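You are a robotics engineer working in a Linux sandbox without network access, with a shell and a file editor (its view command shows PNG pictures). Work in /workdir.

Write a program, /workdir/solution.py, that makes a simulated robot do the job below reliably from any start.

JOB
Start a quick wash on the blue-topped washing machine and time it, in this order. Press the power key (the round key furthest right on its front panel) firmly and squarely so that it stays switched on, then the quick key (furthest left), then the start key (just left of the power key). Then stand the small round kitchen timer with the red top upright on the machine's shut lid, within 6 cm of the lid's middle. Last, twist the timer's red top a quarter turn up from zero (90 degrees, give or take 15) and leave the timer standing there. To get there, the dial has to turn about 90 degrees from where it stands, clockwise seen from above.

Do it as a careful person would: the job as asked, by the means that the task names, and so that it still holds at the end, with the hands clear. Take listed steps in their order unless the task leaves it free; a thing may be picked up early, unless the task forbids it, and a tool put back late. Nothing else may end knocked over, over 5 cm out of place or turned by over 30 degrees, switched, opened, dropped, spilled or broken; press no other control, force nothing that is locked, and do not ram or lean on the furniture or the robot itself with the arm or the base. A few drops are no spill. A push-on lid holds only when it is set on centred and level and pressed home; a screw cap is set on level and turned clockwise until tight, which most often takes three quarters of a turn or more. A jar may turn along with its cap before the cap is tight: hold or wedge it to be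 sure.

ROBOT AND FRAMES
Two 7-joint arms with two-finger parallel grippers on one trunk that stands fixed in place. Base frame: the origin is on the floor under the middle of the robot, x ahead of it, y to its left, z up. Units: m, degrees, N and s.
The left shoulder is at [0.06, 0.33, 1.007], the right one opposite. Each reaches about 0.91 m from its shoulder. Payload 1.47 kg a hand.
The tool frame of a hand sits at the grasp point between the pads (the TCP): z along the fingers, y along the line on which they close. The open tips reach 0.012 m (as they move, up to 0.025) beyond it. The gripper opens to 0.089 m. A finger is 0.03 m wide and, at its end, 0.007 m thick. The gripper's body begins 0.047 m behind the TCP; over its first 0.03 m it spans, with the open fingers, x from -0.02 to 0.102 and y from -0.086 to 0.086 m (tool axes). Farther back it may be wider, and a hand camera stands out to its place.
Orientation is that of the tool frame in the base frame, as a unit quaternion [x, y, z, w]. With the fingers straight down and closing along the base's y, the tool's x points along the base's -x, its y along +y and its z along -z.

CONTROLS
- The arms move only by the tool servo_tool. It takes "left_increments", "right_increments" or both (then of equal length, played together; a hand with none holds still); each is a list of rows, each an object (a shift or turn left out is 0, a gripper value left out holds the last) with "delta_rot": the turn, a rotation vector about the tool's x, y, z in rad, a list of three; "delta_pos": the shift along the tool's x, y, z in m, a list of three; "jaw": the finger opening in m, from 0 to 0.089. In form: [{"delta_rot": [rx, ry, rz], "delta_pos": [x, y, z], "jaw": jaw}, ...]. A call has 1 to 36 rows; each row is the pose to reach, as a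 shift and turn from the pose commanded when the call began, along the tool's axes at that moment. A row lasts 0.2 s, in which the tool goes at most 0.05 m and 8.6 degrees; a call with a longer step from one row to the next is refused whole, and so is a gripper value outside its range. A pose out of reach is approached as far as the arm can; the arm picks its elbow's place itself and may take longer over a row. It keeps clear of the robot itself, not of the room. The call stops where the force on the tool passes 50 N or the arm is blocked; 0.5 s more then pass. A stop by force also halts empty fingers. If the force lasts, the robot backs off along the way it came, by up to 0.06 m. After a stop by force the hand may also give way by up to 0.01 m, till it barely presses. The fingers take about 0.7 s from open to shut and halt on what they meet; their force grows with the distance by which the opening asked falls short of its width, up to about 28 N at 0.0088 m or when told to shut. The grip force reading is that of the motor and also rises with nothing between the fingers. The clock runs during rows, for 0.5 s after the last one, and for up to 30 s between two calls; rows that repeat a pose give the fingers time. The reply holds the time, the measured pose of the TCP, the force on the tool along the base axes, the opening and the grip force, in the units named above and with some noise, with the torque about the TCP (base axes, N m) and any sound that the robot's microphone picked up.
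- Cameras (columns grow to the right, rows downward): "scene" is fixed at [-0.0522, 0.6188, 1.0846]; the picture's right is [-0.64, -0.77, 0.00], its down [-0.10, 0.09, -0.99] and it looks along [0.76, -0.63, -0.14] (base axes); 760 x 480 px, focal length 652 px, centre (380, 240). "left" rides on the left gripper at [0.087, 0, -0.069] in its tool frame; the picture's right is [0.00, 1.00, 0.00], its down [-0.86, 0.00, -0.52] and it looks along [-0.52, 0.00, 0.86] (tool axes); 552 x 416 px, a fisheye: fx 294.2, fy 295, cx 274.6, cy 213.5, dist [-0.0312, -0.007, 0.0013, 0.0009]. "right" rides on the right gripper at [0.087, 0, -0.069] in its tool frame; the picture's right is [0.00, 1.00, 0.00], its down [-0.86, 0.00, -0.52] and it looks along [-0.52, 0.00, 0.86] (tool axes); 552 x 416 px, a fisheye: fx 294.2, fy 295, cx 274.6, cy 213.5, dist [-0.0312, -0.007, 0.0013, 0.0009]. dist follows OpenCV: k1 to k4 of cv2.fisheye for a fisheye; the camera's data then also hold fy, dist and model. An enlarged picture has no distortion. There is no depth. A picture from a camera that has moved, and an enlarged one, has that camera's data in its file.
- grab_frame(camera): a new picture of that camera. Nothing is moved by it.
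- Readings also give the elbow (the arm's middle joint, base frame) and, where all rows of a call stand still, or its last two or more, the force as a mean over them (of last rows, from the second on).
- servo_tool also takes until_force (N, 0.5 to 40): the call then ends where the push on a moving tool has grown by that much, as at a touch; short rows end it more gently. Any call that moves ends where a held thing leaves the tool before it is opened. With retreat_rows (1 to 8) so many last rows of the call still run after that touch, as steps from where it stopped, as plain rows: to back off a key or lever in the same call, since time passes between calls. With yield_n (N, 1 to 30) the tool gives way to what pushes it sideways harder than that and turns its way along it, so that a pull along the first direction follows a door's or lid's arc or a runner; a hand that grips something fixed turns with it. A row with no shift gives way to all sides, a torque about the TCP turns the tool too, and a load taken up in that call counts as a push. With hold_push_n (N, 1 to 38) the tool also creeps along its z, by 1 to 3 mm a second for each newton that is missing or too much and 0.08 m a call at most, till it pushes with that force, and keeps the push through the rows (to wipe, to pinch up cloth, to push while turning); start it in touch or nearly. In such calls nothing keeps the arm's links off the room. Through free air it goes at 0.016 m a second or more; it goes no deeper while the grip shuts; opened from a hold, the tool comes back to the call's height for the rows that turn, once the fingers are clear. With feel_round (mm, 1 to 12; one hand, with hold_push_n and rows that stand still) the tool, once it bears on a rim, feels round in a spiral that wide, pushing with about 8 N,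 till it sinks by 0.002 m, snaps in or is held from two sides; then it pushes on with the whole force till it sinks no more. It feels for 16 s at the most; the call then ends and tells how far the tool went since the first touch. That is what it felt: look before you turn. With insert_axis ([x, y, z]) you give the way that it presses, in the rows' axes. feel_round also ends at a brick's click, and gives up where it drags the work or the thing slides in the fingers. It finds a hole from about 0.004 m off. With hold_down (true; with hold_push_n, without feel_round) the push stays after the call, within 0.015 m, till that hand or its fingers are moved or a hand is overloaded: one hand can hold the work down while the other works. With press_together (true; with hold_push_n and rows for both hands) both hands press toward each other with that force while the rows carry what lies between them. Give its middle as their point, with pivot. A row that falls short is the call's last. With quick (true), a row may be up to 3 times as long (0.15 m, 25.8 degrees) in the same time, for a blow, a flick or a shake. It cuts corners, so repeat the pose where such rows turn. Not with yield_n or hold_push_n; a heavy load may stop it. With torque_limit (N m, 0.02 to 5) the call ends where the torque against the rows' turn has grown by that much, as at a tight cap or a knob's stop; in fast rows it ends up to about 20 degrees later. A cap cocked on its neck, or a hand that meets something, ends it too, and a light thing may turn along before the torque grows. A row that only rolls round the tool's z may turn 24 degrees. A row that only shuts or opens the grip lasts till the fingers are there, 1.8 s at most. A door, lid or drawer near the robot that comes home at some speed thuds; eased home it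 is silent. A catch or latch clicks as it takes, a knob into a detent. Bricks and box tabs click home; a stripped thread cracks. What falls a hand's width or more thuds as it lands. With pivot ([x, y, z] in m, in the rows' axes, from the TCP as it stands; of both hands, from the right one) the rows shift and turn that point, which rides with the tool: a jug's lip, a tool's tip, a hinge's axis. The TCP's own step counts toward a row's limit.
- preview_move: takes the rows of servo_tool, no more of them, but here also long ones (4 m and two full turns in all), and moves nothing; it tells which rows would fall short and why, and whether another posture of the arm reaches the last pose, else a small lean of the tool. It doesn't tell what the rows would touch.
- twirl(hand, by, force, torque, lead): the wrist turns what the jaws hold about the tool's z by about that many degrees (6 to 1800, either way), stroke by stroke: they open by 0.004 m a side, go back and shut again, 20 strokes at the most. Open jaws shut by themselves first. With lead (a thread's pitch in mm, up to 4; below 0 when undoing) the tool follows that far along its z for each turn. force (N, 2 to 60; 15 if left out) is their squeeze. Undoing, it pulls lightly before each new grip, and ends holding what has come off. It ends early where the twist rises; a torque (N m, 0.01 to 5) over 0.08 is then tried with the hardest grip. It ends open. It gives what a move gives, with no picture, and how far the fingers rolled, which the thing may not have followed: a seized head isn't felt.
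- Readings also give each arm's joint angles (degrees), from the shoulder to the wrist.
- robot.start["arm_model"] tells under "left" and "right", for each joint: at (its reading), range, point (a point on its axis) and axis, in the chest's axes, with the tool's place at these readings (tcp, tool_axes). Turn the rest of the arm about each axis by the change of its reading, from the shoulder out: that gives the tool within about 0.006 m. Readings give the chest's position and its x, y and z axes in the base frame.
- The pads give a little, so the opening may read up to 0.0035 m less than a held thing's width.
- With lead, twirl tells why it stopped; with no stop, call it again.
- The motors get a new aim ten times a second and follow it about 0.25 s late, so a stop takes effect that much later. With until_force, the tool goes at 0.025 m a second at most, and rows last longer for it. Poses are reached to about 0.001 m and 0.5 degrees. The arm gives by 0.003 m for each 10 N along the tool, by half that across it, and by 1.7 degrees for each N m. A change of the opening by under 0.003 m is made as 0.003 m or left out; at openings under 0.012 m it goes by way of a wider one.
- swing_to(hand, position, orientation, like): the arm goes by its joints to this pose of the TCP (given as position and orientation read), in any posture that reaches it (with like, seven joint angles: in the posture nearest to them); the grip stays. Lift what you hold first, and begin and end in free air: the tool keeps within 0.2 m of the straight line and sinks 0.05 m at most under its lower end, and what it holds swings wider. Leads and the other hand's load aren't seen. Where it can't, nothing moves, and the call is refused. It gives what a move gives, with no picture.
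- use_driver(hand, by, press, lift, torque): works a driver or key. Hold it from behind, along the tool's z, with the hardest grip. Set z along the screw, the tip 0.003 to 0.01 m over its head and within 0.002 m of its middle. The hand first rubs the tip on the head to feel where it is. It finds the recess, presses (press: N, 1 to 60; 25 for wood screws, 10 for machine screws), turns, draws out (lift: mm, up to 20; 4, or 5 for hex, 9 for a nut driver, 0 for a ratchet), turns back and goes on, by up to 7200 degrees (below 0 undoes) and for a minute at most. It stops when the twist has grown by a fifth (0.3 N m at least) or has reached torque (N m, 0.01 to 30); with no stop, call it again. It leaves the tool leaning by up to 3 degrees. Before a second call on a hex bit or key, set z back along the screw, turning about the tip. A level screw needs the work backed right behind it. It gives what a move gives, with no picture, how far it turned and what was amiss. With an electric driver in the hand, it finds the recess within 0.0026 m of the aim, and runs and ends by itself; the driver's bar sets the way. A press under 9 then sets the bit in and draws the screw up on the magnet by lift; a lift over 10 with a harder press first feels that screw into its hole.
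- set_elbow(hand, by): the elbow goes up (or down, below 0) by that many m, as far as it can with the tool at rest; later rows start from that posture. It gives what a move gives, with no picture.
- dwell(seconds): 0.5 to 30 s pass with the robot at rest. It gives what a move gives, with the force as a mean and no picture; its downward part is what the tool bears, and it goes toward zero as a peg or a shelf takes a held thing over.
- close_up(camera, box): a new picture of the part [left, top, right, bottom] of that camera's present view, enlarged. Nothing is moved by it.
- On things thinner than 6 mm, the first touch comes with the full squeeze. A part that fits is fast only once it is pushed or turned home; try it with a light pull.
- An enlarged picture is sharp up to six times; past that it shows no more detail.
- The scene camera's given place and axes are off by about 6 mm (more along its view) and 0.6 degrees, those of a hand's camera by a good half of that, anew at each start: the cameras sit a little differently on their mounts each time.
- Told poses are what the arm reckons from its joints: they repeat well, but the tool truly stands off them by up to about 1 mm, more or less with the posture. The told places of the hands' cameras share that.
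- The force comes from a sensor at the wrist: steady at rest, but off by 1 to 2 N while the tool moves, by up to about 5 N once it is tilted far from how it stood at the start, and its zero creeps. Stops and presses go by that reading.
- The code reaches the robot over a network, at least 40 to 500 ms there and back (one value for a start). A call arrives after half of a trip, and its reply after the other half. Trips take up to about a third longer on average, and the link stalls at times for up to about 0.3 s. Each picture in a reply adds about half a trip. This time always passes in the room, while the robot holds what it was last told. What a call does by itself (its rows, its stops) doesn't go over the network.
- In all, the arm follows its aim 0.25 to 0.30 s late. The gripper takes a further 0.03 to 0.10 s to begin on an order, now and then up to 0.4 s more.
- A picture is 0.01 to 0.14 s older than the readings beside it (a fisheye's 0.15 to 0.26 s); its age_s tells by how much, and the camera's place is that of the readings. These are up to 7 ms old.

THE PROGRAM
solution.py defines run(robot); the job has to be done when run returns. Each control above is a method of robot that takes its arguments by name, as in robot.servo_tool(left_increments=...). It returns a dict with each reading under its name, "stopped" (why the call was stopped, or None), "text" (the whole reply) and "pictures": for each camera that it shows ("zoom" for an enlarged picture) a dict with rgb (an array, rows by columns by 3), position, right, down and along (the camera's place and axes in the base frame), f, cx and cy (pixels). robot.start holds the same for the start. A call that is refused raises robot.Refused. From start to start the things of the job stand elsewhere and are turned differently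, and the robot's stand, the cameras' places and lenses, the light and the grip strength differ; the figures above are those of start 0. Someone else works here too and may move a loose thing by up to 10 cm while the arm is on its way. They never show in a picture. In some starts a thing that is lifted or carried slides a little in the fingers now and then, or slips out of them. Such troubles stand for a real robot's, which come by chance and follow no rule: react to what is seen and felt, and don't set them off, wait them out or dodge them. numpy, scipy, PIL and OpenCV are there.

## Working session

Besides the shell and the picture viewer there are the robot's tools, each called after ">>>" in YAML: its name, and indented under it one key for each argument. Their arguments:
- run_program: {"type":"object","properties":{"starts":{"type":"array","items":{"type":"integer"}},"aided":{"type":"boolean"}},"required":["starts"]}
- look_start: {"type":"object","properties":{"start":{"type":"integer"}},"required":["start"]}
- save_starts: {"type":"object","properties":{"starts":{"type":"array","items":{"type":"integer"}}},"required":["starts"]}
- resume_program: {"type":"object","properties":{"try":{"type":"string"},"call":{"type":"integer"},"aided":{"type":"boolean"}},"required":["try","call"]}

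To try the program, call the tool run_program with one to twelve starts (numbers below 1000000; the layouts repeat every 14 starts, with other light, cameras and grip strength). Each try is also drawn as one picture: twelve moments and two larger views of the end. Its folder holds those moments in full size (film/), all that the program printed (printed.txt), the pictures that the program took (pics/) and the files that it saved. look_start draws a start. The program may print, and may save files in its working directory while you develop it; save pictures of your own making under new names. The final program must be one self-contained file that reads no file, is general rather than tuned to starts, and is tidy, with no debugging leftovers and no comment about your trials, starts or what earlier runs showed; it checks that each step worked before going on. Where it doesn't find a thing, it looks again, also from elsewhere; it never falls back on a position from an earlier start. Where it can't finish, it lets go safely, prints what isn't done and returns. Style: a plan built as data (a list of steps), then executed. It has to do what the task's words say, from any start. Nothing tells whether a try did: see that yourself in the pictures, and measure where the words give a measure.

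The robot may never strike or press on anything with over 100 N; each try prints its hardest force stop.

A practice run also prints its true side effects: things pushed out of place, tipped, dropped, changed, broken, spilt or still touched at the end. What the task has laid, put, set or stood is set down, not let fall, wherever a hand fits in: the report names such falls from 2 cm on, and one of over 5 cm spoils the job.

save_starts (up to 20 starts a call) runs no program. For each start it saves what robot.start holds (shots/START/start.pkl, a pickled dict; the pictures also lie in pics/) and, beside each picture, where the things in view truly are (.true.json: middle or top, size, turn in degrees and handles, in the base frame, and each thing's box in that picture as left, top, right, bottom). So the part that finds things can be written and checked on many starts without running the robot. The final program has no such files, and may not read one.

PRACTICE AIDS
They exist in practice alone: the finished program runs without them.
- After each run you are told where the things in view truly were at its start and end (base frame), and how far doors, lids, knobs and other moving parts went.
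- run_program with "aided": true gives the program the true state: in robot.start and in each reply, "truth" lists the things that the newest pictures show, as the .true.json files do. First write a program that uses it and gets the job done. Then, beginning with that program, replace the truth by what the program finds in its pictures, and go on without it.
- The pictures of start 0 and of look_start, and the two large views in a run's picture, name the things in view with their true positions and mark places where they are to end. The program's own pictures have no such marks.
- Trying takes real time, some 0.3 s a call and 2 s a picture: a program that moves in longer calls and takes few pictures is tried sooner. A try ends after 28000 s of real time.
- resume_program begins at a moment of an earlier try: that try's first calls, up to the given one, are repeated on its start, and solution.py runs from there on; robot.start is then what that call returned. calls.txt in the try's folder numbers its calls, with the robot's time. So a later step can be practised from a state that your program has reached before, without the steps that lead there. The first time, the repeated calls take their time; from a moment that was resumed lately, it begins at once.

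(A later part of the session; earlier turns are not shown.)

>>> resume_program:
  try: "014_start13"
  call: 92
  aided: true

```text
start 13: the program ran to its end; ended at 456 s after 235 calls; force stops 0; side effects: none; picture: runs/018_start13/film.png
truly, at the start (base frame, m): washer power key middle [0.492, -0.301, 0.865], slid to -0.0 (shut 0.0, open 0.002); washer quick key middle [0.453, -0.003, 0.865], slid to -0.0 (shut 0.0, open 0.002); washer start key middle [0.481, -0.216, 0.865], slid to -0.0 (shut 0.0, open 0.002); kitchen timer middle [0.742, 0.199, 0.87], turned -171.0 degrees; washing machine middle [0.677, -0.125, 0.446], turned -83.0 degrees; dial middle [0.742, 0.199, 0.901], turned to 0.0 degrees (shut 0.0, open 355.0); fried fish piece middle [0.645, 0.348, 0.884], turned -90.0 degrees
truly, at the end (base frame, m): washer power key middle [0.492, -0.301, 0.865], slid to -0.0 (shut 0.0, open 0.002); washer quick key middle [0.453, -0.003, 0.865], slid to -0.0 (shut 0.0, open 0.002); washer start key middle [0.481, -0.216, 0.865], slid to -0.0 (shut 0.0, open 0.002); kitchen timer middle [0.648, -0.129, 0.897], turned 68.0 degrees; washing machine middle [0.677, -0.125, 0.446], turned -83.0 degrees; dial middle [0.648, -0.129, 0.928], turned to 178.4 degrees (shut 0.0, open 355.0); washer lid middle [0.7, -0.122, 0.873], turned to -0.0 degrees (shut 0.0, open 92.0); washer cord middle [0.946, 0.024, 1.075]; fried fish piece middle [0.645, 0.348, 0.884], turned -90.0 degrees; prawn cracker packet middle [0.702, 0.474, 1.281], turned -165.0 degrees; leftovers bowl middle [0.667, 0.348, 0.885], turned -87.0 degrees; fried fish piece middle [0.668, 0.348, 0.873], turned -91.0 degrees; ladle middle [0.747, 0.388, 1.038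], turned -83.0 degrees; fried fish piece middle [0.687, 0.348, 0.885], turned -92.0 degrees; sweets packet middle [0.779, 0.367, 1.247], turned -83.0 degrees; bamboo basket middle [0.757, 0.556, 1.249], turned -83.0 degrees
truly, parts that move: washer power key slides from 0 (shut) to 2 (open) mm: -0 at the start, -0 to -0 on the way, -0 at the end; washer quick key slides from 0 (shut) to 2 (open) mm: -0 at the start, -0 to -0 on the way, -0 at the end; washer start key slides from 0 (shut) to 2 (open) mm: -0 at the start, -0 to -0 on the way, -0 at the end; dial turns from 0 (shut) to 355 (open) degrees: 0 at the start, 0 to 222.5 on the way, 178.4 at the end; washer lid turns from 0 (shut) to 92 (open) degrees: -0 at the start, -0 to -0 on the way, -0 at the end
(16, 0, 0, 0.042) sink 0.3->4.1 F15.5->11.7 g20.1 hand 50 dial 21 body -24 sh 2 
(16, 0, 0, 0.048) sink 0.2->2.0 F14.4->13.4 g20.9 hand 50 dial 27 body -22 sh 2 
(16, 0, 22, 0.042) sink 0.2->2.7 F15.1->11.4 g20.7 hand 50 dial 19 body -29 sh 3 
(16, 0, 22, 0.048) sink 0.4->3.5 F15.1->11.6 g20.2 hand 49 dial 14 body -30 sh 3 
(16, 0.003, 0, 0.042) sink 0.0->0.8 F15.4->18.2 g20.7 hand 50 dial 48 body -1 sh 3 
(16, 0.003, 0, 0.048) sink 0.2->2.8 F14.9->14.4 g20.6 hand 50 dial 40 body -7 sh 1 
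(16, 0.003, 22, 0.042) sink 0.5->3.0 F14.4->15.8 g21.1 hand 49 dial 34 body -13 sh 2 
(16, 0.003, 22, 0.048) sink 0.4->4.0 F16.1->14.3 g21.0 hand -50 dial -32 body 17 sh 2 
(19, 0, 0, 0.042) sink 0.6->1.9 F17.9->16.7 g20.2 hand 49 dial 48 body -1 sh 2 
(19, 0, 0, 0.048) sink 0.4->2.3 F18.1->15.6 g20.9 hand -50 dial -48 body 1 sh 4 
(19, 0, 22, 0.042) sink 0.6->2.9 F18.3->15.8 g20.3 hand 50 dial 43 body -7 sh 3 
(19, 0, 22, 0.048) sink 0.8->3.4 F17.4->14.2 g20.7 hand -50 dial -40 body 9 sh 2 
(19, 0.003, 0, 0.042) sink 1.2->4.5 F18.6->17.6 g20.6 hand 49 dial 47 body -1 sh 2 
(19, 0.003, 0, 0.048) sink 0.3->3.1 F17.6->17.4 g21.0 hand -50 dial -48 body 0 sh 3 
(19, 0.003, 22, 0.042) sink 0.3->3.0 F18.0->18.4 g21.0 hand 50 dial 47 body -2 sh 3 
(19, 0.003, 22, 0.048) sink 1.3->5.0 F18.5->16.2 g20.9 hand -48 dial -42 body 5 sh 1
```

```bash
cd /workdir/dev && cat p1.py
```

```text
"""Start a quick wash, stand the kitchen timer on the washer's lid and wind it a quarter turn.

Lengths are in metres and angles in degrees. Places on the washer are given in its own
frame (u, v, z): u from its middle toward the back, v to the left, z up from the floor.
"""
from collections import namedtuple
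from itertools import product

import cv2
import numpy as np
from scipy.optimize import least_squares
from scipy.spatial.transform import Rotation

# The washer's shape.
PANEL_Z, KEY_Z, LID_Z = 0.863, 0.867, 0.880
TOP_HALF, LID_HALF = 0.265, 0.22
KEYS = {"power": (-0.206, -0.150), "start": (-0.206, -0.065), "quick": (-0.206, 0.150)}
KEY_RADIUS = 0.011
DISPLAY = [(-0.2195, 0.011), (-0.1970, 0.011), (-0.1970, 0.069), (-0.2195, 0.069)]
WINDOW = [(-0.151, -0.138), (-0.072, -0.199), (0.003, -0.199), (0.017, -0.185),
          (0.017, 0.185), (0.003, 0.199), (-0.072, 0.199), (-0.151, 0.138)]
LABEL = [(0.086, -0.070), (0.158, -0.070), (0.158, 0.070), (0.086, 0.070)]
DOT, DOT_RADIUS = (0.167, 0.170), 0.024
LID_MIDDLE = (0.005, 0.0)

# The timer's shape, with heights over its foot.
TIMER_RADIUS, TIMER_HEIGHT, DIAL_BOTTOM = 0.031, 0.062, 0.034
RED_PROFILE = [(0.0310, 0.0490), (0.0292, 0.0560), (0.0200, 0.0620)]  # (radius, height)
POINTER_BAND, NUMERAL_BAND = (0.0245, 0.0305), (0.0425, 0.0475)
NUMERAL_PITCH = 60.0

# The hand's shape: (y, z) along the outside of an open finger, and the corners of its body.
FINGER_OUTLINE = [(0.049, 0.015), (0.049, -0.004), (0.056, -0.007), (0.057, -0.016),
                  (0.058, -0.025), (0.063, -0.032), (0.071, -0.039), (0.080, -0.046)]
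HAND_POINTS = np.array(
    [(x, side * y, z) for x in (-0.015, 0, 0.015) for side in (-1, 1) for y, z in FINGER_OUTLINE]
    + list(product((-0.02, 0.04, 0.102), (-0.086, -0.043, 0, 0.043, 0.086), (-0.047, -0.077))))
CAMERA_AT = np.array([0.087, 0.0, -0.069])
FINGER_WIDTH = 0.03
FINGER_REACH = 0.024  # the tips beyond the TCP, when shut or nearly
SHUT, NARROW, WIDE = 0.0, 0.036, 0.085
ARM_GIVE = np.array([0.00025, 0.00025, 0.00065])  # metres for each newton, at the least
CAMERAS = ("left", "right", "scene")

# How the job is done.
REST_OFFSET = (0.32, 0.0, 0.14)  # from the shoulder
TRAVEL_Z = 0.995
PANEL_VIEW = (-0.233, 0.0, 1.015)
KEY_FORCES = (12, 22, 34)
SAME_TEXT = 0.975
SEARCH_PLACES = list(product((0.05, -0.15), (0.0, 0.3, -0.3)))
VIEW_LEAN = 35.0
DIAL_VIEWS = (180, 90, -90, 135, -135)  # bearings from the arm's outward line
STAND_OFF = 0.08
CARRY_GRIP = 0.042  # the TCP over the timer's foot
CARRY_LEANS, STROKE_LEANS = (35.0, 45.0), (0.0, 12.0, 22.0, 32.0, 42.0)
CARRY_CLEARANCE = 0.016
PLACE_TOLERANCE = 0.025
HOLD_DOWN = 25.0
LONGEST_STROKE = 50.0  # under the numerals' pitch, so that the next reading is unambiguous
STROKE_LOSS = 5.0  # to slip, and to the wound timer running back
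DIAL_TARGET, DIAL_TOLERANCE = 91.0, 7.0
ATTEMPTS = 8

UP = np.array([0.0, 0.0, 1.0])


class Failure(Exception):
    """A step could not be done."""


# ---------------------------------------------------------------- geometry

def wrap(angle, period=360.0):
    return (angle + period / 2) % period - period / 2


def direction(angle):
    """Level unit vectors at these bearings."""
    a = np.radians(angle)
    return np.stack([np.cos(a), np.sin(a), np.zeros_like(a)], -1)


def bearing(vector):
    return float(np.degrees(np.arctan2(vector[1], vector[0])))


def level_distance(a, b):
    return float(np.hypot(a[0] - b[0], a[1] - b[1]))


class Washer(namedtuple("Washer", "x y yaw")):
    """The washer's frame."""

    def world(self, u, v, z):
        u, v, z = (np.asarray(a, float)[..., None] for a in (u, v, z))
        return [self.x, self.y, 0] + u * direction(self.yaw) + v * direction(self.yaw + 90) + z * UP

    def local(self, points):
        offset = np.asarray(points) - [self.x, self.y, 0]
        return offset @ direction(self.yaw), offset @ direction(self.yaw + 90)


class Pose(namedtuple("Pose", "position heading lean")):
    """A hand pose: the fingers point down, leaning toward `heading`, the camera on that side."""

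    @property
    def rotation(self):
        return Rotation.from_euler("ZY", [self.heading + 180, 180 + self.lean], degrees=True)

    def moved(self, shift):
        return self._replace(position=self.position + shift)

    def backed(self, distance):
        return self.moved(self.rotation.apply([0, 0, -distance]))

    def risen(self):
        """Backed up to a height at which the fingers clear everything on the washer."""
        return self.backed((TRAVEL_Z - self.position[2]) / np.cos(np.radians(self.lean)))

    def blend(self, other, share):
        return Pose(*(a + (b - a) * share for a, b in zip(self, other)))


# ---------------------------------------------------------------- cameras

def lens_factor(picture, theta):
    return 1 + sum(k * theta ** (2 * i + 2) for i, k in enumerate(picture["dist"]))


def project(picture, points):
    """The pixels at which points of the base frame appear."""
    x, y, z = np.moveaxis((points - picture["position"]) @ camera_axes(picture), -1, 0)
    if picture.get("model") == "fisheye":
        radius = np.maximum(np.hypot(x, y), 1e-9)
        theta = np.minimum(np.arctan2(radius, z), 1.5)
        scale = theta * lens_factor(picture, theta) / radius
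    else:
        scale = 1 / np.maximum(z, 1e-4)
    return np.stack([picture["cx"] + picture["f"] * x * scale,
                     picture["cy"] + picture.get("fy", picture["f"]) * y * scale], -1)


def sight_line(picture, pixel):
    """The unit direction in which a pixel looks."""
    x = (pixel[0] - picture["cx"]) / picture["f"]
    y = (pixel[1] - picture["cy"]) / picture.get("fy", picture["f"])
    z = 1.0
    if picture.get("model") == "fisheye":
        theta = radius = max(np.hypot(x, y), 1e-9)
        for _ in range(8):
            theta = radius / lens_factor(picture, theta)
        z = radius / np.tan(theta)
    line = camera_axes(picture) @ [x, y, z]
    return line / np.linalg.norm(line)


def camera_axes(picture):
    return np.column_stack([picture[axis] for axis in ("right", "down", "along")])


def remounted(picture, shift):
    """The picture with its camera's place shifted along the camera's own axes."""
    return dict(picture, position=picture["position"] + camera_axes(picture) @ shift)


def sample(picture, image, points):
    """Values of a per-pixel image at a 2-D array of points; NaN outside the picture."""
    pixels = np.clip(project(picture, points), -9, 9999).astype(np.float32)
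    return cv2.remap(image, pixels[..., 0], pixels[..., 1], cv2.INTER_LINEAR,
                     borderValue=(np.nan,) * 4)


def colours(picture, blur=0.7):
    return cv2.GaussianBlur(picture["rgb"].astype(np.float32), (0, 0), blur)


def brightness(picture, blur=0.7):
    return np.log(colours(picture, blur).mean(2) + 8)


def redness(picture):
    r, g, b = cv2.split(colours(picture))
    return (r - np.maximum(g, b) - np.abs(g - b)) / (r + 20)


# ---------------------------------------------------------------- seeing the washer

def polygon_edge(corners, z, sign):
    """Rows (u, v, z, normal u, normal v) along a convex outline; normals point to the bright side."""
    corners = np.array(corners)
    rows = []
    for a, b in zip(corners, np.roll(corners, -1, 0)):
        length = np.linalg.norm(b - a)
        normal = np.array([b[1] - a[1], a[0] - b[0]]) / length
        normal *= sign * np.sign(normal @ (a - corners.mean(0)))
        count = max(2, int(length / 0.012))
        rows += [(*(a + (b - a) * (i + 0.5) / count), z, *normal) for i in range(count)]
    return np.array(rows)


def circle_edge(centre, radius, z, sign, count=12):
    out = direction(np.arange(count) * 360 / count)[:, :2]
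    return np.column_stack([centre + radius * out, np.full(count, z), sign * out])


WASHER_EDGES = np.vstack(
    [polygon_edge(WINDOW, LID_Z, 1), polygon_edge(LABEL, LID_Z, -1),
     polygon_edge(DISPLAY, PANEL_Z, 1), circle_edge(DOT, DOT_RADIUS, LID_Z, -1)]
    + [circle_edge(key, KEY_RADIUS, KEY_Z - 0.002, 1) for key in KEYS.values()])


def edge_scores(views, washers, edges, gap):
    """How well the edges show, from -1 to 1, for each of these washer frames."""
    u, v, z, du, dv = edges.T
    total, count = np.zeros(len(washers)), np.zeros(len(washers))
    for width in (gap, gap / 2.5):
        sides = [np.array([w.world(u + s * du, v + s * dv, z) for w in washers])
                 for s in (width, -width)]
        for picture, image in views:
            step = sample(picture, image, sides[0]) - sample(picture, image, sides[1])
            total += np.nansum(np.tanh(step / 0.4), 1)
            count += np.isfinite(step).sum(1)
    return total / np.maximum(count, len(edges))


def fit_washer(pictures, washer, steps, edges=WASHER_EDGES, turns=(-1, 0, 1)):
    """Move a washer frame until its edges lie on those in the pictures: (frame, score)."""
    views = [(picture, brightness(picture)) for picture in pictures]
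    for step in steps:
        for _ in range(4):
            trials = [Washer(washer.x + i * step, washer.y + j * step, washer.yaw + k * step * 250)
                      for i, j, k in product((0, -1, 1), (0, -1, 1), sorted(turns, key=abs))]
            scores = edge_scores(views, trials, edges, max(2 * step, 0.003))
            washer = trials[scores.argmax()]
            if scores.argmax() == 0:
                break
    return washer, float(edge_scores(views, [washer], edges, 0.006)[0])


def washer_templates(yaw, cell):
    """The washer from above as zero-mean patterns of blueness and of brightness."""
    span = np.arange(-40, 41) * cell
    u, v = Washer(0, 0, yaw).local(np.stack(np.meshgrid(span, span, [0], indexing="ij"), -1)[:, :, 0])

    def inside(corners):
        edge = polygon_edge(corners, 0, 1)
        return ((u[..., None] - edge[:, 0]) * edge[:, 3]
                + (v[..., None] - edge[:, 1]) * edge[:, 4] <= 0).all(-1)

    size = np.maximum(abs(u), abs(v))
    top, window, label = size < TOP_HALF, inside(WINDOW), inside(LABEL)
    blue = top & ~window & ~label
    plain = (size < TOP_HALF + 0.05) & ~blue
    light = top & ~window
    return [(a / a.sum() - b / b.sum()).astype(np.float32) for a, b in ((blue, plain), (light, window))]


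def search_washer(pictures, cell=0.01):
    """Search the space round the robot for the washer's blue top: (frame, score)."""
    xs, ys = np.arange(-0.5, 1.6, cell), np.arange(-1.5, 1.5, cell)
    plane = np.stack(np.meshgrid(xs, ys, [LID_Z], indexing="ij"), -1)[:, :, 0]
    maps = np.zeros((2, len(xs), len(ys)), np.float32)
    for picture in pictures:
        r, g, b = cv2.split(colours(picture, 1.5))
        blue = (2 * g + b - 3 * r) / (r + g + b + 60)
        for total, image, scale in zip(maps, (blue, brightness(picture, 1.5)), (0.12, 0.8)):
            total += np.nan_to_num(sample(picture, np.tanh((image - np.median(image)) / scale), plane))
    peaks = []
    for yaw in range(-180, 180, 6):
        templates = washer_templates(yaw, cell)
        match = sum(cv2.matchTemplate(m, t, cv2.TM_CCORR) for m, t in zip(maps, templates))
        i, j = np.unravel_index(match.argmax(), match.shape)
        half = len(templates[0]) // 2
        peaks.append((match[i, j], Washer(xs[i + half], ys[j + half], yaw)))
    fits = [fit_washer(pictures, washer, (0.012, 0.006, 0.003, 0.0015))
            for _, washer in sorted(peaks, reverse=True)[:4]]
    return max(fits, key=lambda fit: fit[1])


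def washer_from_camera(picture, washer):
    """The way from a camera to the washer's origin, with the distance judged by the washer's size."""
    image, ways, scores = brightness(picture), [], []
    for depth in np.arange(-0.020, 0.021, 0.002):
        moved = remounted(picture, (0, 0, depth))
        fitted, _ = fit_washer([moved], washer, (0.006, 0.003, 0.0012, 0.0006))
        ways.append(fitted.world(0, 0, 0) - moved["position"])
        scores.append(edge_scores([(moved, image)], [fitted], WASHER_EDGES, 0.0025)[0])
    return np.average(ways, 0, np.exp(np.array(scores) / 0.02)), max(scores)


def mount_error(pictures, washer):
    """How far a hand's camera sits off its told place, from pictures of the washer at several headings."""
    rows, sides = [np.eye(3, 5) * 0.1], [np.zeros(3)]
    for picture in pictures:
        way, score = washer_from_camera(picture, washer)
        weight = max(score - 0.2, 0.001) * 3
        rows.append(weight * np.hstack([camera_axes(picture), -np.eye(3, 2)]))
        sides.append(-weight * (picture["position"] + way))
    return np.linalg.lstsq(np.vstack(rows), np.concatenate(sides), rcond=None)[0][:3]


def locate_key(picture, washer, name):
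    """The top of a key, refined on its own outline where that shows well."""
    edges = circle_edge(KEYS[name], KEY_RADIUS, KEY_Z - 0.002, 1, count=32)
    fitted, score = fit_washer([picture], washer, (0.001, 0.0005), edges, turns=(0,))
    return (fitted if score > 0.35 else washer).world(*KEYS[name], KEY_Z)


def display_glow(picture, washer):
    """How brightly the display's text glows, 0 to 1, on a half-millimetre grid over it."""
    (near, right), _, (far, left), _ = DISPLAY
    u, v = np.meshgrid(np.arange(far + 0.008, near - 0.008, -0.0005),
                       np.arange(left + 0.008, right - 0.008, -0.0005), indexing="ij")
    green = np.nan_to_num(sample(picture, colours(picture)[..., 1].copy(), washer.world(u, v, PANEL_Z)))
    dark = (green < 0.45 * np.percentile(green, 70)).astype(np.uint8)
    shape = (int((far - near) / 0.0005), int((left - right) / 0.0005))
    frame = np.ones(shape, np.float32)
    frame[4:-4, 4:-4] = 0.2
    match = cv2.matchTemplate(dark.astype(np.float32), frame / frame.sum(), cv2.TM_CCORR)
    if match.max() < 0.4:
        return None
    i, j = np.unravel_index(match.argmax(), match.shape)
    return green[i + 3:i + shape[0] - 3, j + 3:j + shape[1] - 3] / 255


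def is_lit(glow):
    return (glow > np.percentile(glow, 10) + 0.25).mean() > 0.05


def likeness(glow, other):
    """Correlation of two display readings: about 1 where they show the same text."""
    padded = cv2.copyMakeBorder(glow, 4, 4, 4, 4, cv2.BORDER_REPLICATE)
    padded, other = (cv2.resize(cv2.GaussianBlur(a, (0, 0), 1), None, fx=2, fy=2) for a in (padded, other))
    return float(cv2.matchTemplate(padded, other, cv2.TM_CCOEFF_NORMED).max())


# ---------------------------------------------------------------- seeing the timer

RED_POINTS = np.vstack([radius * direction(np.arange(0, 360, 6.0)) + height * UP
                        for radius, height in RED_PROFILE])
RED_MIDDLE = 0.054
CALIPERS = direction(np.arange(0, 360, 10.0))[:, :2].T

Sighting = namedtuple("Sighting", "foot misfit picture")


def red_outlines(picture):
    """Each red patch of a picture as (its middle, its extent in the CALIPERS directions)."""
    red = redness(picture)
    mask = cv2.morphologyEx((red > 0.27).astype(np.uint8), cv2.MORPH_OPEN, np.ones((3, 3)))
    for contour in cv2.findContours(mask, cv2.RETR_EXTERNAL, cv2.CHAIN_APPROX_NONE)[0]:
        area = cv2.contourArea(contour)
        if area < 25 or area < 0.4 * cv2.contourArea(cv2.convexHull(contour)):
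            continue
        left, top, width, height = cv2.boundingRect(contour)
        if np.percentile(red[top:top + height, left:left + width], 80) > 0.42:
            yield (left + (width - 1) / 2, top + (height - 1) / 2), (contour[:, 0] @ CALIPERS).max(0) + 0.3


def outline_error(foot, picture, extent):
    """By how much (m) a red patch is larger than the top of a timer standing at `foot`."""
    expected = (project(picture, foot + RED_POINTS) @ CALIPERS).max(0)
    return (extent - expected) * np.linalg.norm(foot + RED_MIDDLE * UP - picture["position"]) / picture["f"]


def fit_timer(foot, picture, extent):
    """The foot of the timer whose top fits a red patch best, starting from a guess."""
    for loss, scale in (("soft_l1", 0.001), ("cauchy", 0.0006)):
        fit = least_squares(outline_error, foot, args=(picture, extent), loss=loss, f_scale=scale, x_scale=0.01)
        foot = fit.x
    return Sighting(foot, float(np.percentile(abs(fit.fun), 75)), picture)


def is_over_lid(point, washer):
    return np.abs(washer.local(point)).max() < LID_HALF


def timer_sightings(picture, washer):
    """Red patches that look like the top of a timer standing on or beside the washer, the best first."""
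    found = []
    for middle, extent in red_outlines(picture):
        line = sight_line(picture, middle)
        if line[2] > -0.05:
            continue
        top = picture["position"] + line * (PANEL_Z + RED_MIDDLE - picture["position"][2]) / line[2]
        if np.abs(washer.local(top)).max() > 0.75:
            continue
        sighting = fit_timer(top - RED_MIDDLE * UP, picture, extent)
        reach = min(np.linalg.norm(sighting.foot - picture["position"]), 1.5)
        level, slack = (LID_Z, 0.006) if is_over_lid(sighting.foot, washer) else (PANEL_Z, 0.025)
        if abs(sighting.foot[2] - level) < slack + 0.06 * reach and sighting.misfit < 0.001 + 0.004 * reach:
            found.append(sighting)
    return sorted(found, key=lambda sighting: sighting.misfit)


def find_rims(picture, foot, washer, cell=0.002):
    """Round rims (bowls, dishes) beside the timer, as (centre, radius), taken as level with its top."""
    span = np.arange(-130, 131) * cell
    plane = foot + np.stack(np.meshgrid(span, span, [TIMER_HEIGHT], indexing="ij"), -1)[:, :, 0]
    image = sample(picture, brightness(picture), plane)
    slope = np.nan_to_num(cv2.Sobel(image, cv2.CV_32F, 0, 1) + 1j * cv2.Sobel(image, cv2.CV_32F, 1, 0))
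    field = slope ** 2 / (abs(slope) ** 2 + 0.25 ** 2)
    cells = np.arange(-50, 51) * cell
    offset = cells[:, None] + 1j * cells
    best, radii = np.zeros(image.shape), np.zeros(image.shape)
    for radius in np.arange(0.05, 0.092, 0.003):
        ring = abs(abs(offset) - radius) < 0.002
        kernel = np.exp(2j * np.angle(offset)) * ring / ring.sum()
        score = sum(cv2.filter2D(part(field).astype(np.float32), -1, part(kernel).astype(np.float32),
                                 borderType=cv2.BORDER_CONSTANT) for part in (np.real, np.imag))
        radii[score > best] = radius
        best = np.maximum(best, score)
    best[np.linalg.norm((plane - foot)[..., :2], axis=-1) < radii + TIMER_RADIUS - 0.015] = 0
    best[np.abs(washer.local(plane)).max(0) < TOP_HALF + radii] = 0
    peaks = (best > max(0.3, 0.8 * best.max())) & (best == cv2.dilate(best, np.ones((41, 41))))
    return list(zip(plane[peaks], radii[peaks]))


def unroll(sighting, image, band):
    """An image's values round the timer's wall, a column for each degree; NaN where it is turned away."""
    out = direction(np.arange(360.0))
    wall = sighting.foot + TIMER_RADIUS * out + np.linspace(*band, 12)[:, None, None] * UP
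    values = sample(sighting.picture, image, wall)
    to_camera = sighting.picture["position"] - wall[0]
    values[:, (to_camera * out).sum(1) < 0.16 * np.linalg.norm(to_camera, axis=1)] = np.nan
    return values


def pointer_bearing(sighting):
    """The bearing of the red pointer on the timer's body, or None if it doesn't show."""
    red = np.median(unroll(sighting, redness(sighting.picture), POINTER_BAND), 0)
    stripe = (np.roll(red, 1) + red + np.roll(red, -1)) / 3 - np.maximum(np.roll(red, 6), np.roll(red, -6))
    stripe = np.nan_to_num(stripe)
    return float(stripe.argmax()) if stripe.max() > 0.15 else None


def numeral_bearing(sighting):
    """The bearing of the dial's numerals, modulo their pitch, or None if they don't show."""
    wall = unroll(sighting, brightness(sighting.picture), NUMERAL_BAND)
    seen = np.isfinite(wall).all(0)
    wall = np.tile(np.where(seen, wall, 0).astype(np.float32), 3)
    ink = cv2.morphologyEx(wall, cv2.MORPH_BLACKHAT, np.ones((1, 9)))[:, 360:720].mean(0)
    ink = np.clip(ink - np.median(ink[seen]), 0, 0.3) * seen if seen.any() else ink * 0
    wave = (ink * np.exp(2j * np.pi * np.arange(360) / NUMERAL_PITCH)).sum()
    if abs(wave) < max(0.5, 0.5 * ink.sum()):
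        return None
    return float(np.angle(wave) / (2 * np.pi) * NUMERAL_PITCH)
```

```bash
cd /workdir/dev && cat p2.py
```

```text
# ---------------------------------------------------------------- the robot

class Hand:
    """One arm, with its latest readings."""

    def __init__(self, robot, name):
        self.robot, self.name = robot, name
        model = robot.start["arm_model"][name]
        self.shoulder = np.add(robot.start["chest position"], model["point"][0])
        self.rest = Pose(self.shoulder + REST_OFFSET, 0.0, 0.0)
        # Headings are left unwrapped, so that turns lead through the middle of the wrist's range.
        roll = model["at"][-1] * model["axis"][-1][2]
        self.read(robot.start, 0.0)
        self.read(robot.start, wrap(self.pose.heading - roll) + roll)

    def read(self, reply, heading):
        self.rotation = Rotation.from_quat(reply[f"{self.name}_orientation"])
        _, y, z = self.rotation.as_matrix().T
        heading += wrap(bearing(y) + 90 - heading)
        lean = bearing([-z[2], z @ direction(heading)])
        self.pose = Pose(np.array(reply[f"{self.name}_position"]), heading, lean)
        self.width = reply[f"{self.name}_width"]
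        self.force = np.array(reply[f"{self.name}_contact_force"])

    def outward(self, point):
        """The bearing of a point from the shoulder."""
        return bearing(point - self.shoulder)

    def path(self, poses, step, turn_step=7.5):
        """Poses in even steps from the present one through the given ones."""
        path = []
        for a, b in zip((self.pose, *poses), poses):
            turn = np.hypot(b.heading - a.heading, b.lean - a.lean)
            count = int(max(np.linalg.norm(b.position - a.position) / step, turn / turn_step)) + 1
            path += [a.blend(b, (i + 1) / count) for i in range(count)]
        return path

    def rows(self, path):
        back = self.rotation.inv()
        return [{"delta_pos": back.apply(pose.position - self.pose.position).tolist(),
                 "delta_rot": (back * pose.rotation).as_rotvec().tolist()} for pose in path]

    def servo(self, rows, **options):
        reply = self.robot.servo_tool(**{f"{self.name}_increments": rows}, **options)
        self.read(reply, self.pose.heading)
        return reply

    def reaches(self, *poses):
        rows = self.rows(self.path(poses, 0.3, 45))
        return "fall short" not in self.robot.preview_move(**{f"{self.name}_increments": rows})["text"]

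    def travel(self, *poses, step=0.035):
        """Go through free air; the result is why the arm stopped early, or None."""
        path = self.path(poses, step)
        for first in range(0, len(path), 20):
            part = path[first:first + 20]
            stopped = self.servo(self.rows(part + part[-1:] * 2))["stopped"]
            if stopped:
                return stopped
        return "out of reach" if np.linalg.norm(self.pose.position - poses[-1].position) > 0.015 else None

    def move(self, *poses):
        stopped = self.travel(*poses)
        if stopped:
            raise Failure(f"the {self.name} arm stopped: {stopped}")

    def touches(self, pose, force, step):
        """Go slowly toward a pose; True if something was met on the way."""
        return bool(self.servo(self.rows(self.path([pose], step) + [pose]), until_force=force)["stopped"])

    def bear(self, force):
        """Lean on what is touched until the wrist reads this force, unless the hand sinks."""
        lowest = self.pose.position[2] - 0.003
        for _ in range(4):
            if np.linalg.norm(self.force - force) > 2.5 and self.pose.position[2] > lowest:
                self.servo(self.rows([self.pose.moved((self.force - force) * ARM_GIVE)] * 3))

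    def grip(self, opening):
        self.servo([{"jaw": opening}])

    def holds_timer(self):
        return abs(self.width - 2 * TIMER_RADIUS) < 0.006

    def rise(self):
        if self.pose.position[2] < TRAVEL_Z - 0.005:
            self.move(self.pose.risen())

    def park(self):
        if level_distance(self.pose.position, self.rest.position) > 0.02 or abs(self.pose.heading) > 5:
            self.rise()
            self.move(self.rest)


class Job:
    """The robot, the hand at work and what has been seen so far."""

    def __init__(self, robot):
        self.robot = robot
        self.hands = [Hand(robot, "left"), Hand(robot, "right")]
        self.mount_errors = {}
        self.hand = self.washer = self.timer = None

    def work_at(self, point):
        """Take the hand nearer to a point, with its camera checked, and put the other out of its way."""
        hand, other = sorted(self.hands, key=lambda hand: level_distance(hand.shoulder, point))
        other.park()
        self.hand = hand
        if hand.name not in self.mount_errors:
            hand.park()
            views = [self.panel_view._replace(heading=self.washer.yaw + turn) for turn in (-55, 55, 0)]
            if hand.reaches(*views):
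                pictures = []
                for view in views:
                    hand.move(view)
                    pictures.append(self.picture(hand.name))
                self.mount_errors[hand.name] = mount_error(pictures, self.washer)
        return hand

    def picture(self, camera):
        picture = self.robot.grab_frame(camera=camera)["pictures"][camera]
        return remounted(picture, self.mount_errors.get(camera, np.zeros(3)))

    def enlarge(self, camera, picture, point, radius):
        """A close-up of what lies round a point of the camera's picture."""
        half = max(picture["f"] * radius / np.linalg.norm(point - picture["position"]), 24)
        size = np.array(picture["rgb"].shape[1::-1])
        middle = np.clip(project(picture, point), 12, size - 12)
        box = np.clip([middle - half, middle + half], 0, size).astype(int)
        zoom = self.robot.close_up(camera=camera, box=box.ravel().tolist())["pictures"]["zoom"]
        return remounted(zoom, self.mount_errors.get(camera, np.zeros(3)))

    def sight_timer(self, camera):
        """Look for the timer with one camera and note where it stands: a Sighting, or None."""
        picture = self.picture(camera)
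        for rough in timer_sightings(picture, self.washer)[:3]:
            zoom = self.enlarge(camera, picture, rough.foot + TIMER_HEIGHT * 0.6 * UP, 0.065)
            for sighting in timer_sightings(zoom, self.washer):
                self.timer = sighting.foot.copy()
                if is_over_lid(self.timer, self.washer):
                    self.timer[2] = LID_Z
                return sighting
        return None

    @property
    def panel_view(self):
        return Pose(self.washer.world(*PANEL_VIEW), self.washer.yaw, 0.0)

    @property
    def lid_middle(self):
        return self.washer.world(*LID_MIDDLE, LID_Z)


# ---------------------------------------------------------------- the washer's keys

def find_washer(job):
    """Find the washer, and the timer too if it shows from here."""
    for heading in (None, 0, -50, 50):
        for hand in job.hands if heading is not None else ():
            hand.park()
            lookout = hand.rest._replace(heading=heading, lean=55)
            if hand.reaches(lookout):
                hand.move(lookout)
        job.washer, score = search_washer([job.picture(camera) for camera in CAMERAS])
        if score > 0.25:
            any(job.sight_timer(camera) for camera in CAMERAS)
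            return
    raise Failure("the washer is not in sight")


def view_panel(job):
    """Look at the panel from straight above: (picture, the display's glow or None)."""
    hand = job.work_at(job.washer.world(*KEYS["start"], KEY_Z))
    hand.move(job.panel_view)
    picture = job.picture(hand.name)
    job.washer, score = fit_washer([picture], job.washer, (0.004, 0.002, 0.001))
    if score < 0.15:
        raise Failure("the panel can't be made out")
    display = job.washer.world(*np.mean(DISPLAY, 0), PANEL_Z)
    return picture, display_glow(job.enlarge(hand.name, picture, display, 0.05), job.washer)


def push_key(job, key, force):
    """Press straight down on a key with the shut fingers; True if it clicked."""
    hand = job.hand
    hand.grip(SHUT)
    on_key = Pose(key + FINGER_REACH * UP, job.washer.yaw, 0.0)
    hand.move(on_key.backed(0.06), on_key.backed(0.015))
    path = hand.path([on_key.backed(-0.005 - 0.001 * force)], 0.002)
    retreat = [path[-1].backed(0.025), path[-1].backed(0.05)]
    reply = hand.servo(hand.rows(path + retreat), until_force=force, retreat_rows=len(retreat))
    hand.move(on_key.backed(0.07))
    return "click" in str(reply.get("heard"))


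def press_key(job, name):
    """Press a key, harder if need be, until the washer answers."""
    picture, before = view_panel(job)
    for force in KEY_FORCES:
        clicked = push_key(job, locate_key(picture, job.washer, name), force)
        picture, after = view_panel(job)
        if after is None:
            answered = clicked
        elif name == "power":
            answered = is_lit(after)
        elif not is_lit(after):
            raise Failure("the washer has gone off")
        else:
            answered = clicked or before is not None and likeness(before, after) < SAME_TEXT
        if answered:
            return
    raise Failure("the washer doesn't answer")


# ---------------------------------------------------------------- moving the timer

def view_pose(hand, foot, distance, azimuth):
    """The pose from which the hand's camera looks down on a timer from this side."""
    pose = Pose(np.zeros(3), hand.outward(foot), VIEW_LEAN)
    position = foot + distance * direction(pose.heading + azimuth) - pose.rotation.apply(CAMERA_AT)
    return pose._replace(position=np.append(position[:2], TRAVEL_Z))


def find_timer(job):
    """See the timer from close by with the hand nearer to it, searching round the washer if need be."""
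    places = [job.washer.world(u, v, LID_Z) for u, v in SEARCH_PLACES]
    if job.timer is not None:
        places = [job.timer] + sorted(places, key=lambda place: level_distance(place, job.timer))
    for _ in range(len(places) + 3):
        if not places:
            break
        place = places.pop(0)
        hand = job.work_at(place)
        view = view_pose(hand, place, 0.05, 180)
        if not hand.reaches(view):
            continue
        hand.move(view)
        hand.grip(WIDE)
        sighting = job.sight_timer(hand.name)
        if sighting and level_distance(job.timer, place) < 0.05:
            return
        if sighting or job.sight_timer("scene"):
            places.insert(0, job.timer)
    raise Failure("no standing timer is in sight")


def aim_at_timer(job, pose, stand_off):
    """Look at the timer from a stand-off: the pose corrected to where it stands, or None if it has moved."""
    expected = job.timer
    job.hand.move(stand_off)
    if job.sight_timer(job.hand.name) and level_distance(job.timer, expected) < 0.015:
        return pose.moved(job.timer - expected)
    return None


def straddle_timer(job, grip):
    """Bring the open fingers round the timer; False if it has moved or something is in the way."""
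    hand = job.hand
    grip = aim_at_timer(job, grip, grip.backed(STAND_OFF))
    if grip:
        hand.move(grip.backed(STAND_OFF))
        if (not hand.touches(grip, 4, 0.005) and job.sight_timer(hand.name)
                and level_distance(job.timer, hand.pose.position) < 0.009):
            return True
    hand.rise()
    return False


def clearance(grip, rims):
    """How near the open hand comes to any of the rims on its way into a grip."""
    points = np.vstack([grip.backed(d).position + grip.rotation.apply(HAND_POINTS)
                        for d in np.linspace(0, STAND_OFF, 17)])
    return min([np.maximum(np.linalg.norm((points - centre)[:, :2], axis=1) - radius,
                           points[:, 2] - centre[2]).min() for centre, radius in rims], default=1.0)


def plan_carry(job, blocked):
    """Poses to take the timer and to set it down, in reach and as clear of its neighbours as can be."""
    hand = job.hand
    rims = find_rims(job.picture(hand.name), job.timer, job.washer)
    outward = hand.outward(job.timer)
    grips = [Pose(job.timer + CARRY_GRIP * UP, outward + turn, lean)
             for turn in range(-60, 61, 10) for lean in CARRY_LEANS]

    def cost(grip):
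        tried = sum(level_distance(grip.position, old.position) < 0.015
                    and abs(grip.heading - old.heading) < 15 for old in blocked)
        return (abs(grip.heading - outward) + grip.lean + 150 * tried
                - 10000 * min(clearance(grip, rims), 0.016))

    goal = job.lid_middle + CARRY_GRIP * UP
    places = {lean: Pose(goal, hand.outward(goal), lean) for lean in CARRY_LEANS}
    places = {lean: place for lean, place in places.items() if hand.reaches(place.moved(0.03 * UP))}
    for grip in sorted(grips, key=cost):
        if grip.lean in places and hand.reaches(grip, grip.moved(0.05 * UP)):
            return grip, places[grip.lean]
    raise Failure("the timer or the lid is out of reach")


def set_down(hand):
    """Lower the held timer until it stands, then let go of it."""
    lowest = PANEL_Z - 0.03 + CARRY_GRIP
    hand.touches(hand.pose.moved(max(lowest - hand.pose.position[2], -0.065) * UP), 3, 0.002)
    hand.grip(WIDE)


def carry_timer(job, place):
    """Take the straddled timer and carry it low over the lid to its place."""
    hand = job.hand
    hand.grip(SHUT)
    if hand.holds_timer():
        over = place.moved(CARRY_CLEARANCE * UP)
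        lifted = hand.pose.moved((over.position[2] - hand.pose.position[2]) * UP)
        if not hand.travel(lifted, step=0.012) and hand.holds_timer():
            hand.travel(over, step=0.02)
        job.timer = hand.pose.position - CARRY_GRIP * UP
    if hand.holds_timer():
        set_down(hand)
    else:
        hand.grip(WIDE)
    hand.rise()


def stand_timer(job):
    """See to it that the timer stands upright at the lid's middle."""
    blocked = []
    for _ in range(ATTEMPTS):
        find_timer(job)
        if level_distance(job.timer, job.lid_middle) < PLACE_TOLERANCE:
            return
        grip, place = plan_carry(job, blocked)
        if straddle_timer(job, grip):
            carry_timer(job, place)
        else:
            blocked.append(grip)
    raise Failure("the timer can't be brought to the lid's middle")


# ---------------------------------------------------------------- winding the timer

def read_dial(job, near):
    """Look round the timer for its pointer: (its bearing, the setting modulo the numerals' pitch).

    The look begins on the side of the bearing `near`, if given. What can't be seen is None.
    """
    hand = job.hand
    azimuths = DIAL_VIEWS if near is None else sorted(
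        DIAL_VIEWS, key=lambda azimuth: abs(wrap(hand.outward(job.timer) + azimuth - near)))
    for azimuth in azimuths:
        view = view_pose(hand, job.timer, 0.135, azimuth)
        if not hand.reaches(view):
            continue
        hand.move(view)
        sighting = job.sight_timer(hand.name)
        if sighting:
            pointer, numerals = pointer_bearing(sighting), numeral_bearing(sighting)
            if pointer is not None and numerals is not None:
                return pointer, pointer - numerals
    return None, None


def plan_stroke(job, angle, tip_height):
    """The first and last pose of the most upright clockwise stroke round the timer that is in reach."""
    hand = job.hand
    outward = hand.outward(job.timer)
    for lean in STROKE_LEANS:
        tips = FINGER_REACH * np.cos(np.radians(lean)) + FINGER_WIDTH / 2 * np.sin(np.radians(lean))
        poses = [Pose(job.timer + (tip_height + tips) * UP, outward + side * angle / 2, lean)
                 for side in (1, -1)]
        first, last = (pose.moved(0.008 * direction(outward)) for pose in poses)
        if hand.reaches(first.risen(), first, last, last.risen()):
            return poses
    raise Failure("the timer is out of reach")


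def turn_timer(job, angle):
    """Turn the whole timer clockwise where it stands, holding dial and body together."""
    hand = job.hand
    first, last = plan_stroke(job, angle, DIAL_BOTTOM / 3)
    if straddle_timer(job, first):
        hand.grip(SHUT)
        hand.travel(hand.pose._replace(heading=last.heading))
        hand.grip(WIDE)
        hand.rise()


def twist_dial(job, angle):
    """Twist the red top with both fingertips, pushing so that the body stays: how far the hand turned."""
    hand = job.hand
    first, last = plan_stroke(job, angle, TIMER_HEIGHT)
    first = aim_at_timer(job, first, first.risen())
    if first is None:
        return 0.0
    hand.grip(NARROW)
    hand.move(first.moved(0.008 * UP))
    unloaded = hand.force
    if hand.touches(first.moved(-0.008 * UP), 4, 0.002) and abs(hand.pose.position - first.position)[2] < 0.005:
        hand.bear(unloaded + HOLD_DOWN * UP)
        hand.servo(hand.rows(hand.path([hand.pose._replace(heading=last.heading)], 0.01, 4.0)))
    turned = first.heading - hand.pose.heading
    hand.travel(hand.pose.moved(0.04 * UP), step=0.01)
    hand.grip(WIDE)
    hand.rise()
    return turned


def wind_timer(job):
    """Wind the timer until its dial reads a quarter turn and it still stands at the lid's middle."""
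    setting, pointer = 0.0, None
    for _ in range(ATTEMPTS):
        pointer, reading = read_dial(job, pointer)
        if reading is not None:
            setting += wrap(reading - setting, NUMERAL_PITCH)
        if level_distance(job.timer, job.lid_middle) > PLACE_TOLERANCE:
            pointer = None
        elif reading is None:
            turn_timer(job, 90)
        elif abs(setting - DIAL_TARGET) <= DIAL_TOLERANCE:
            print(f"the dial reads {setting:.0f} degrees")
            return
        else:
            stroke = np.clip(DIAL_TARGET + STROKE_LOSS - setting, -LONGEST_STROKE, LONGEST_STROKE)
            setting += twist_dial(job, stroke) / 2  # the middle of where the dial can now stand
        stand_timer(job)
    raise Failure("the dial doesn't read a quarter turn")


def clear_hands(job):
    """Let go of the timer, if it is still held, and draw both hands back."""
    if job.hand and job.hand.holds_timer():
        set_down(job.hand)
    for hand in job.hands:
        hand.park()


# ---------------------------------------------------------------- the plan

PLAN = [
    ("find the washer", find_washer),
    ("press the power key", press_key, "power"),
    ("press the quick key", press_key, "quick"),
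    ("press the start key", press_key, "start"),
    ("stand the timer on the lid", stand_timer),
    ("wind the timer a quarter turn", wind_timer),
    ("take the hands clear", clear_hands),
]


def run(robot):
    job = Job(robot)
    for index, (title, step, *arguments) in enumerate(PLAN):
        try:
            step(job, *arguments)
        except (Failure, robot.Refused) as error:
            print(f"stopped: {error}")
            print("not done:", "; ".join(later[0] for later in PLAN[index:]))
            try:
                clear_hands(job)
            except (Failure, robot.Refused) as error:
                print(f"the hands are not clear: {error}")
            return
        print(f"done: {title}")
```

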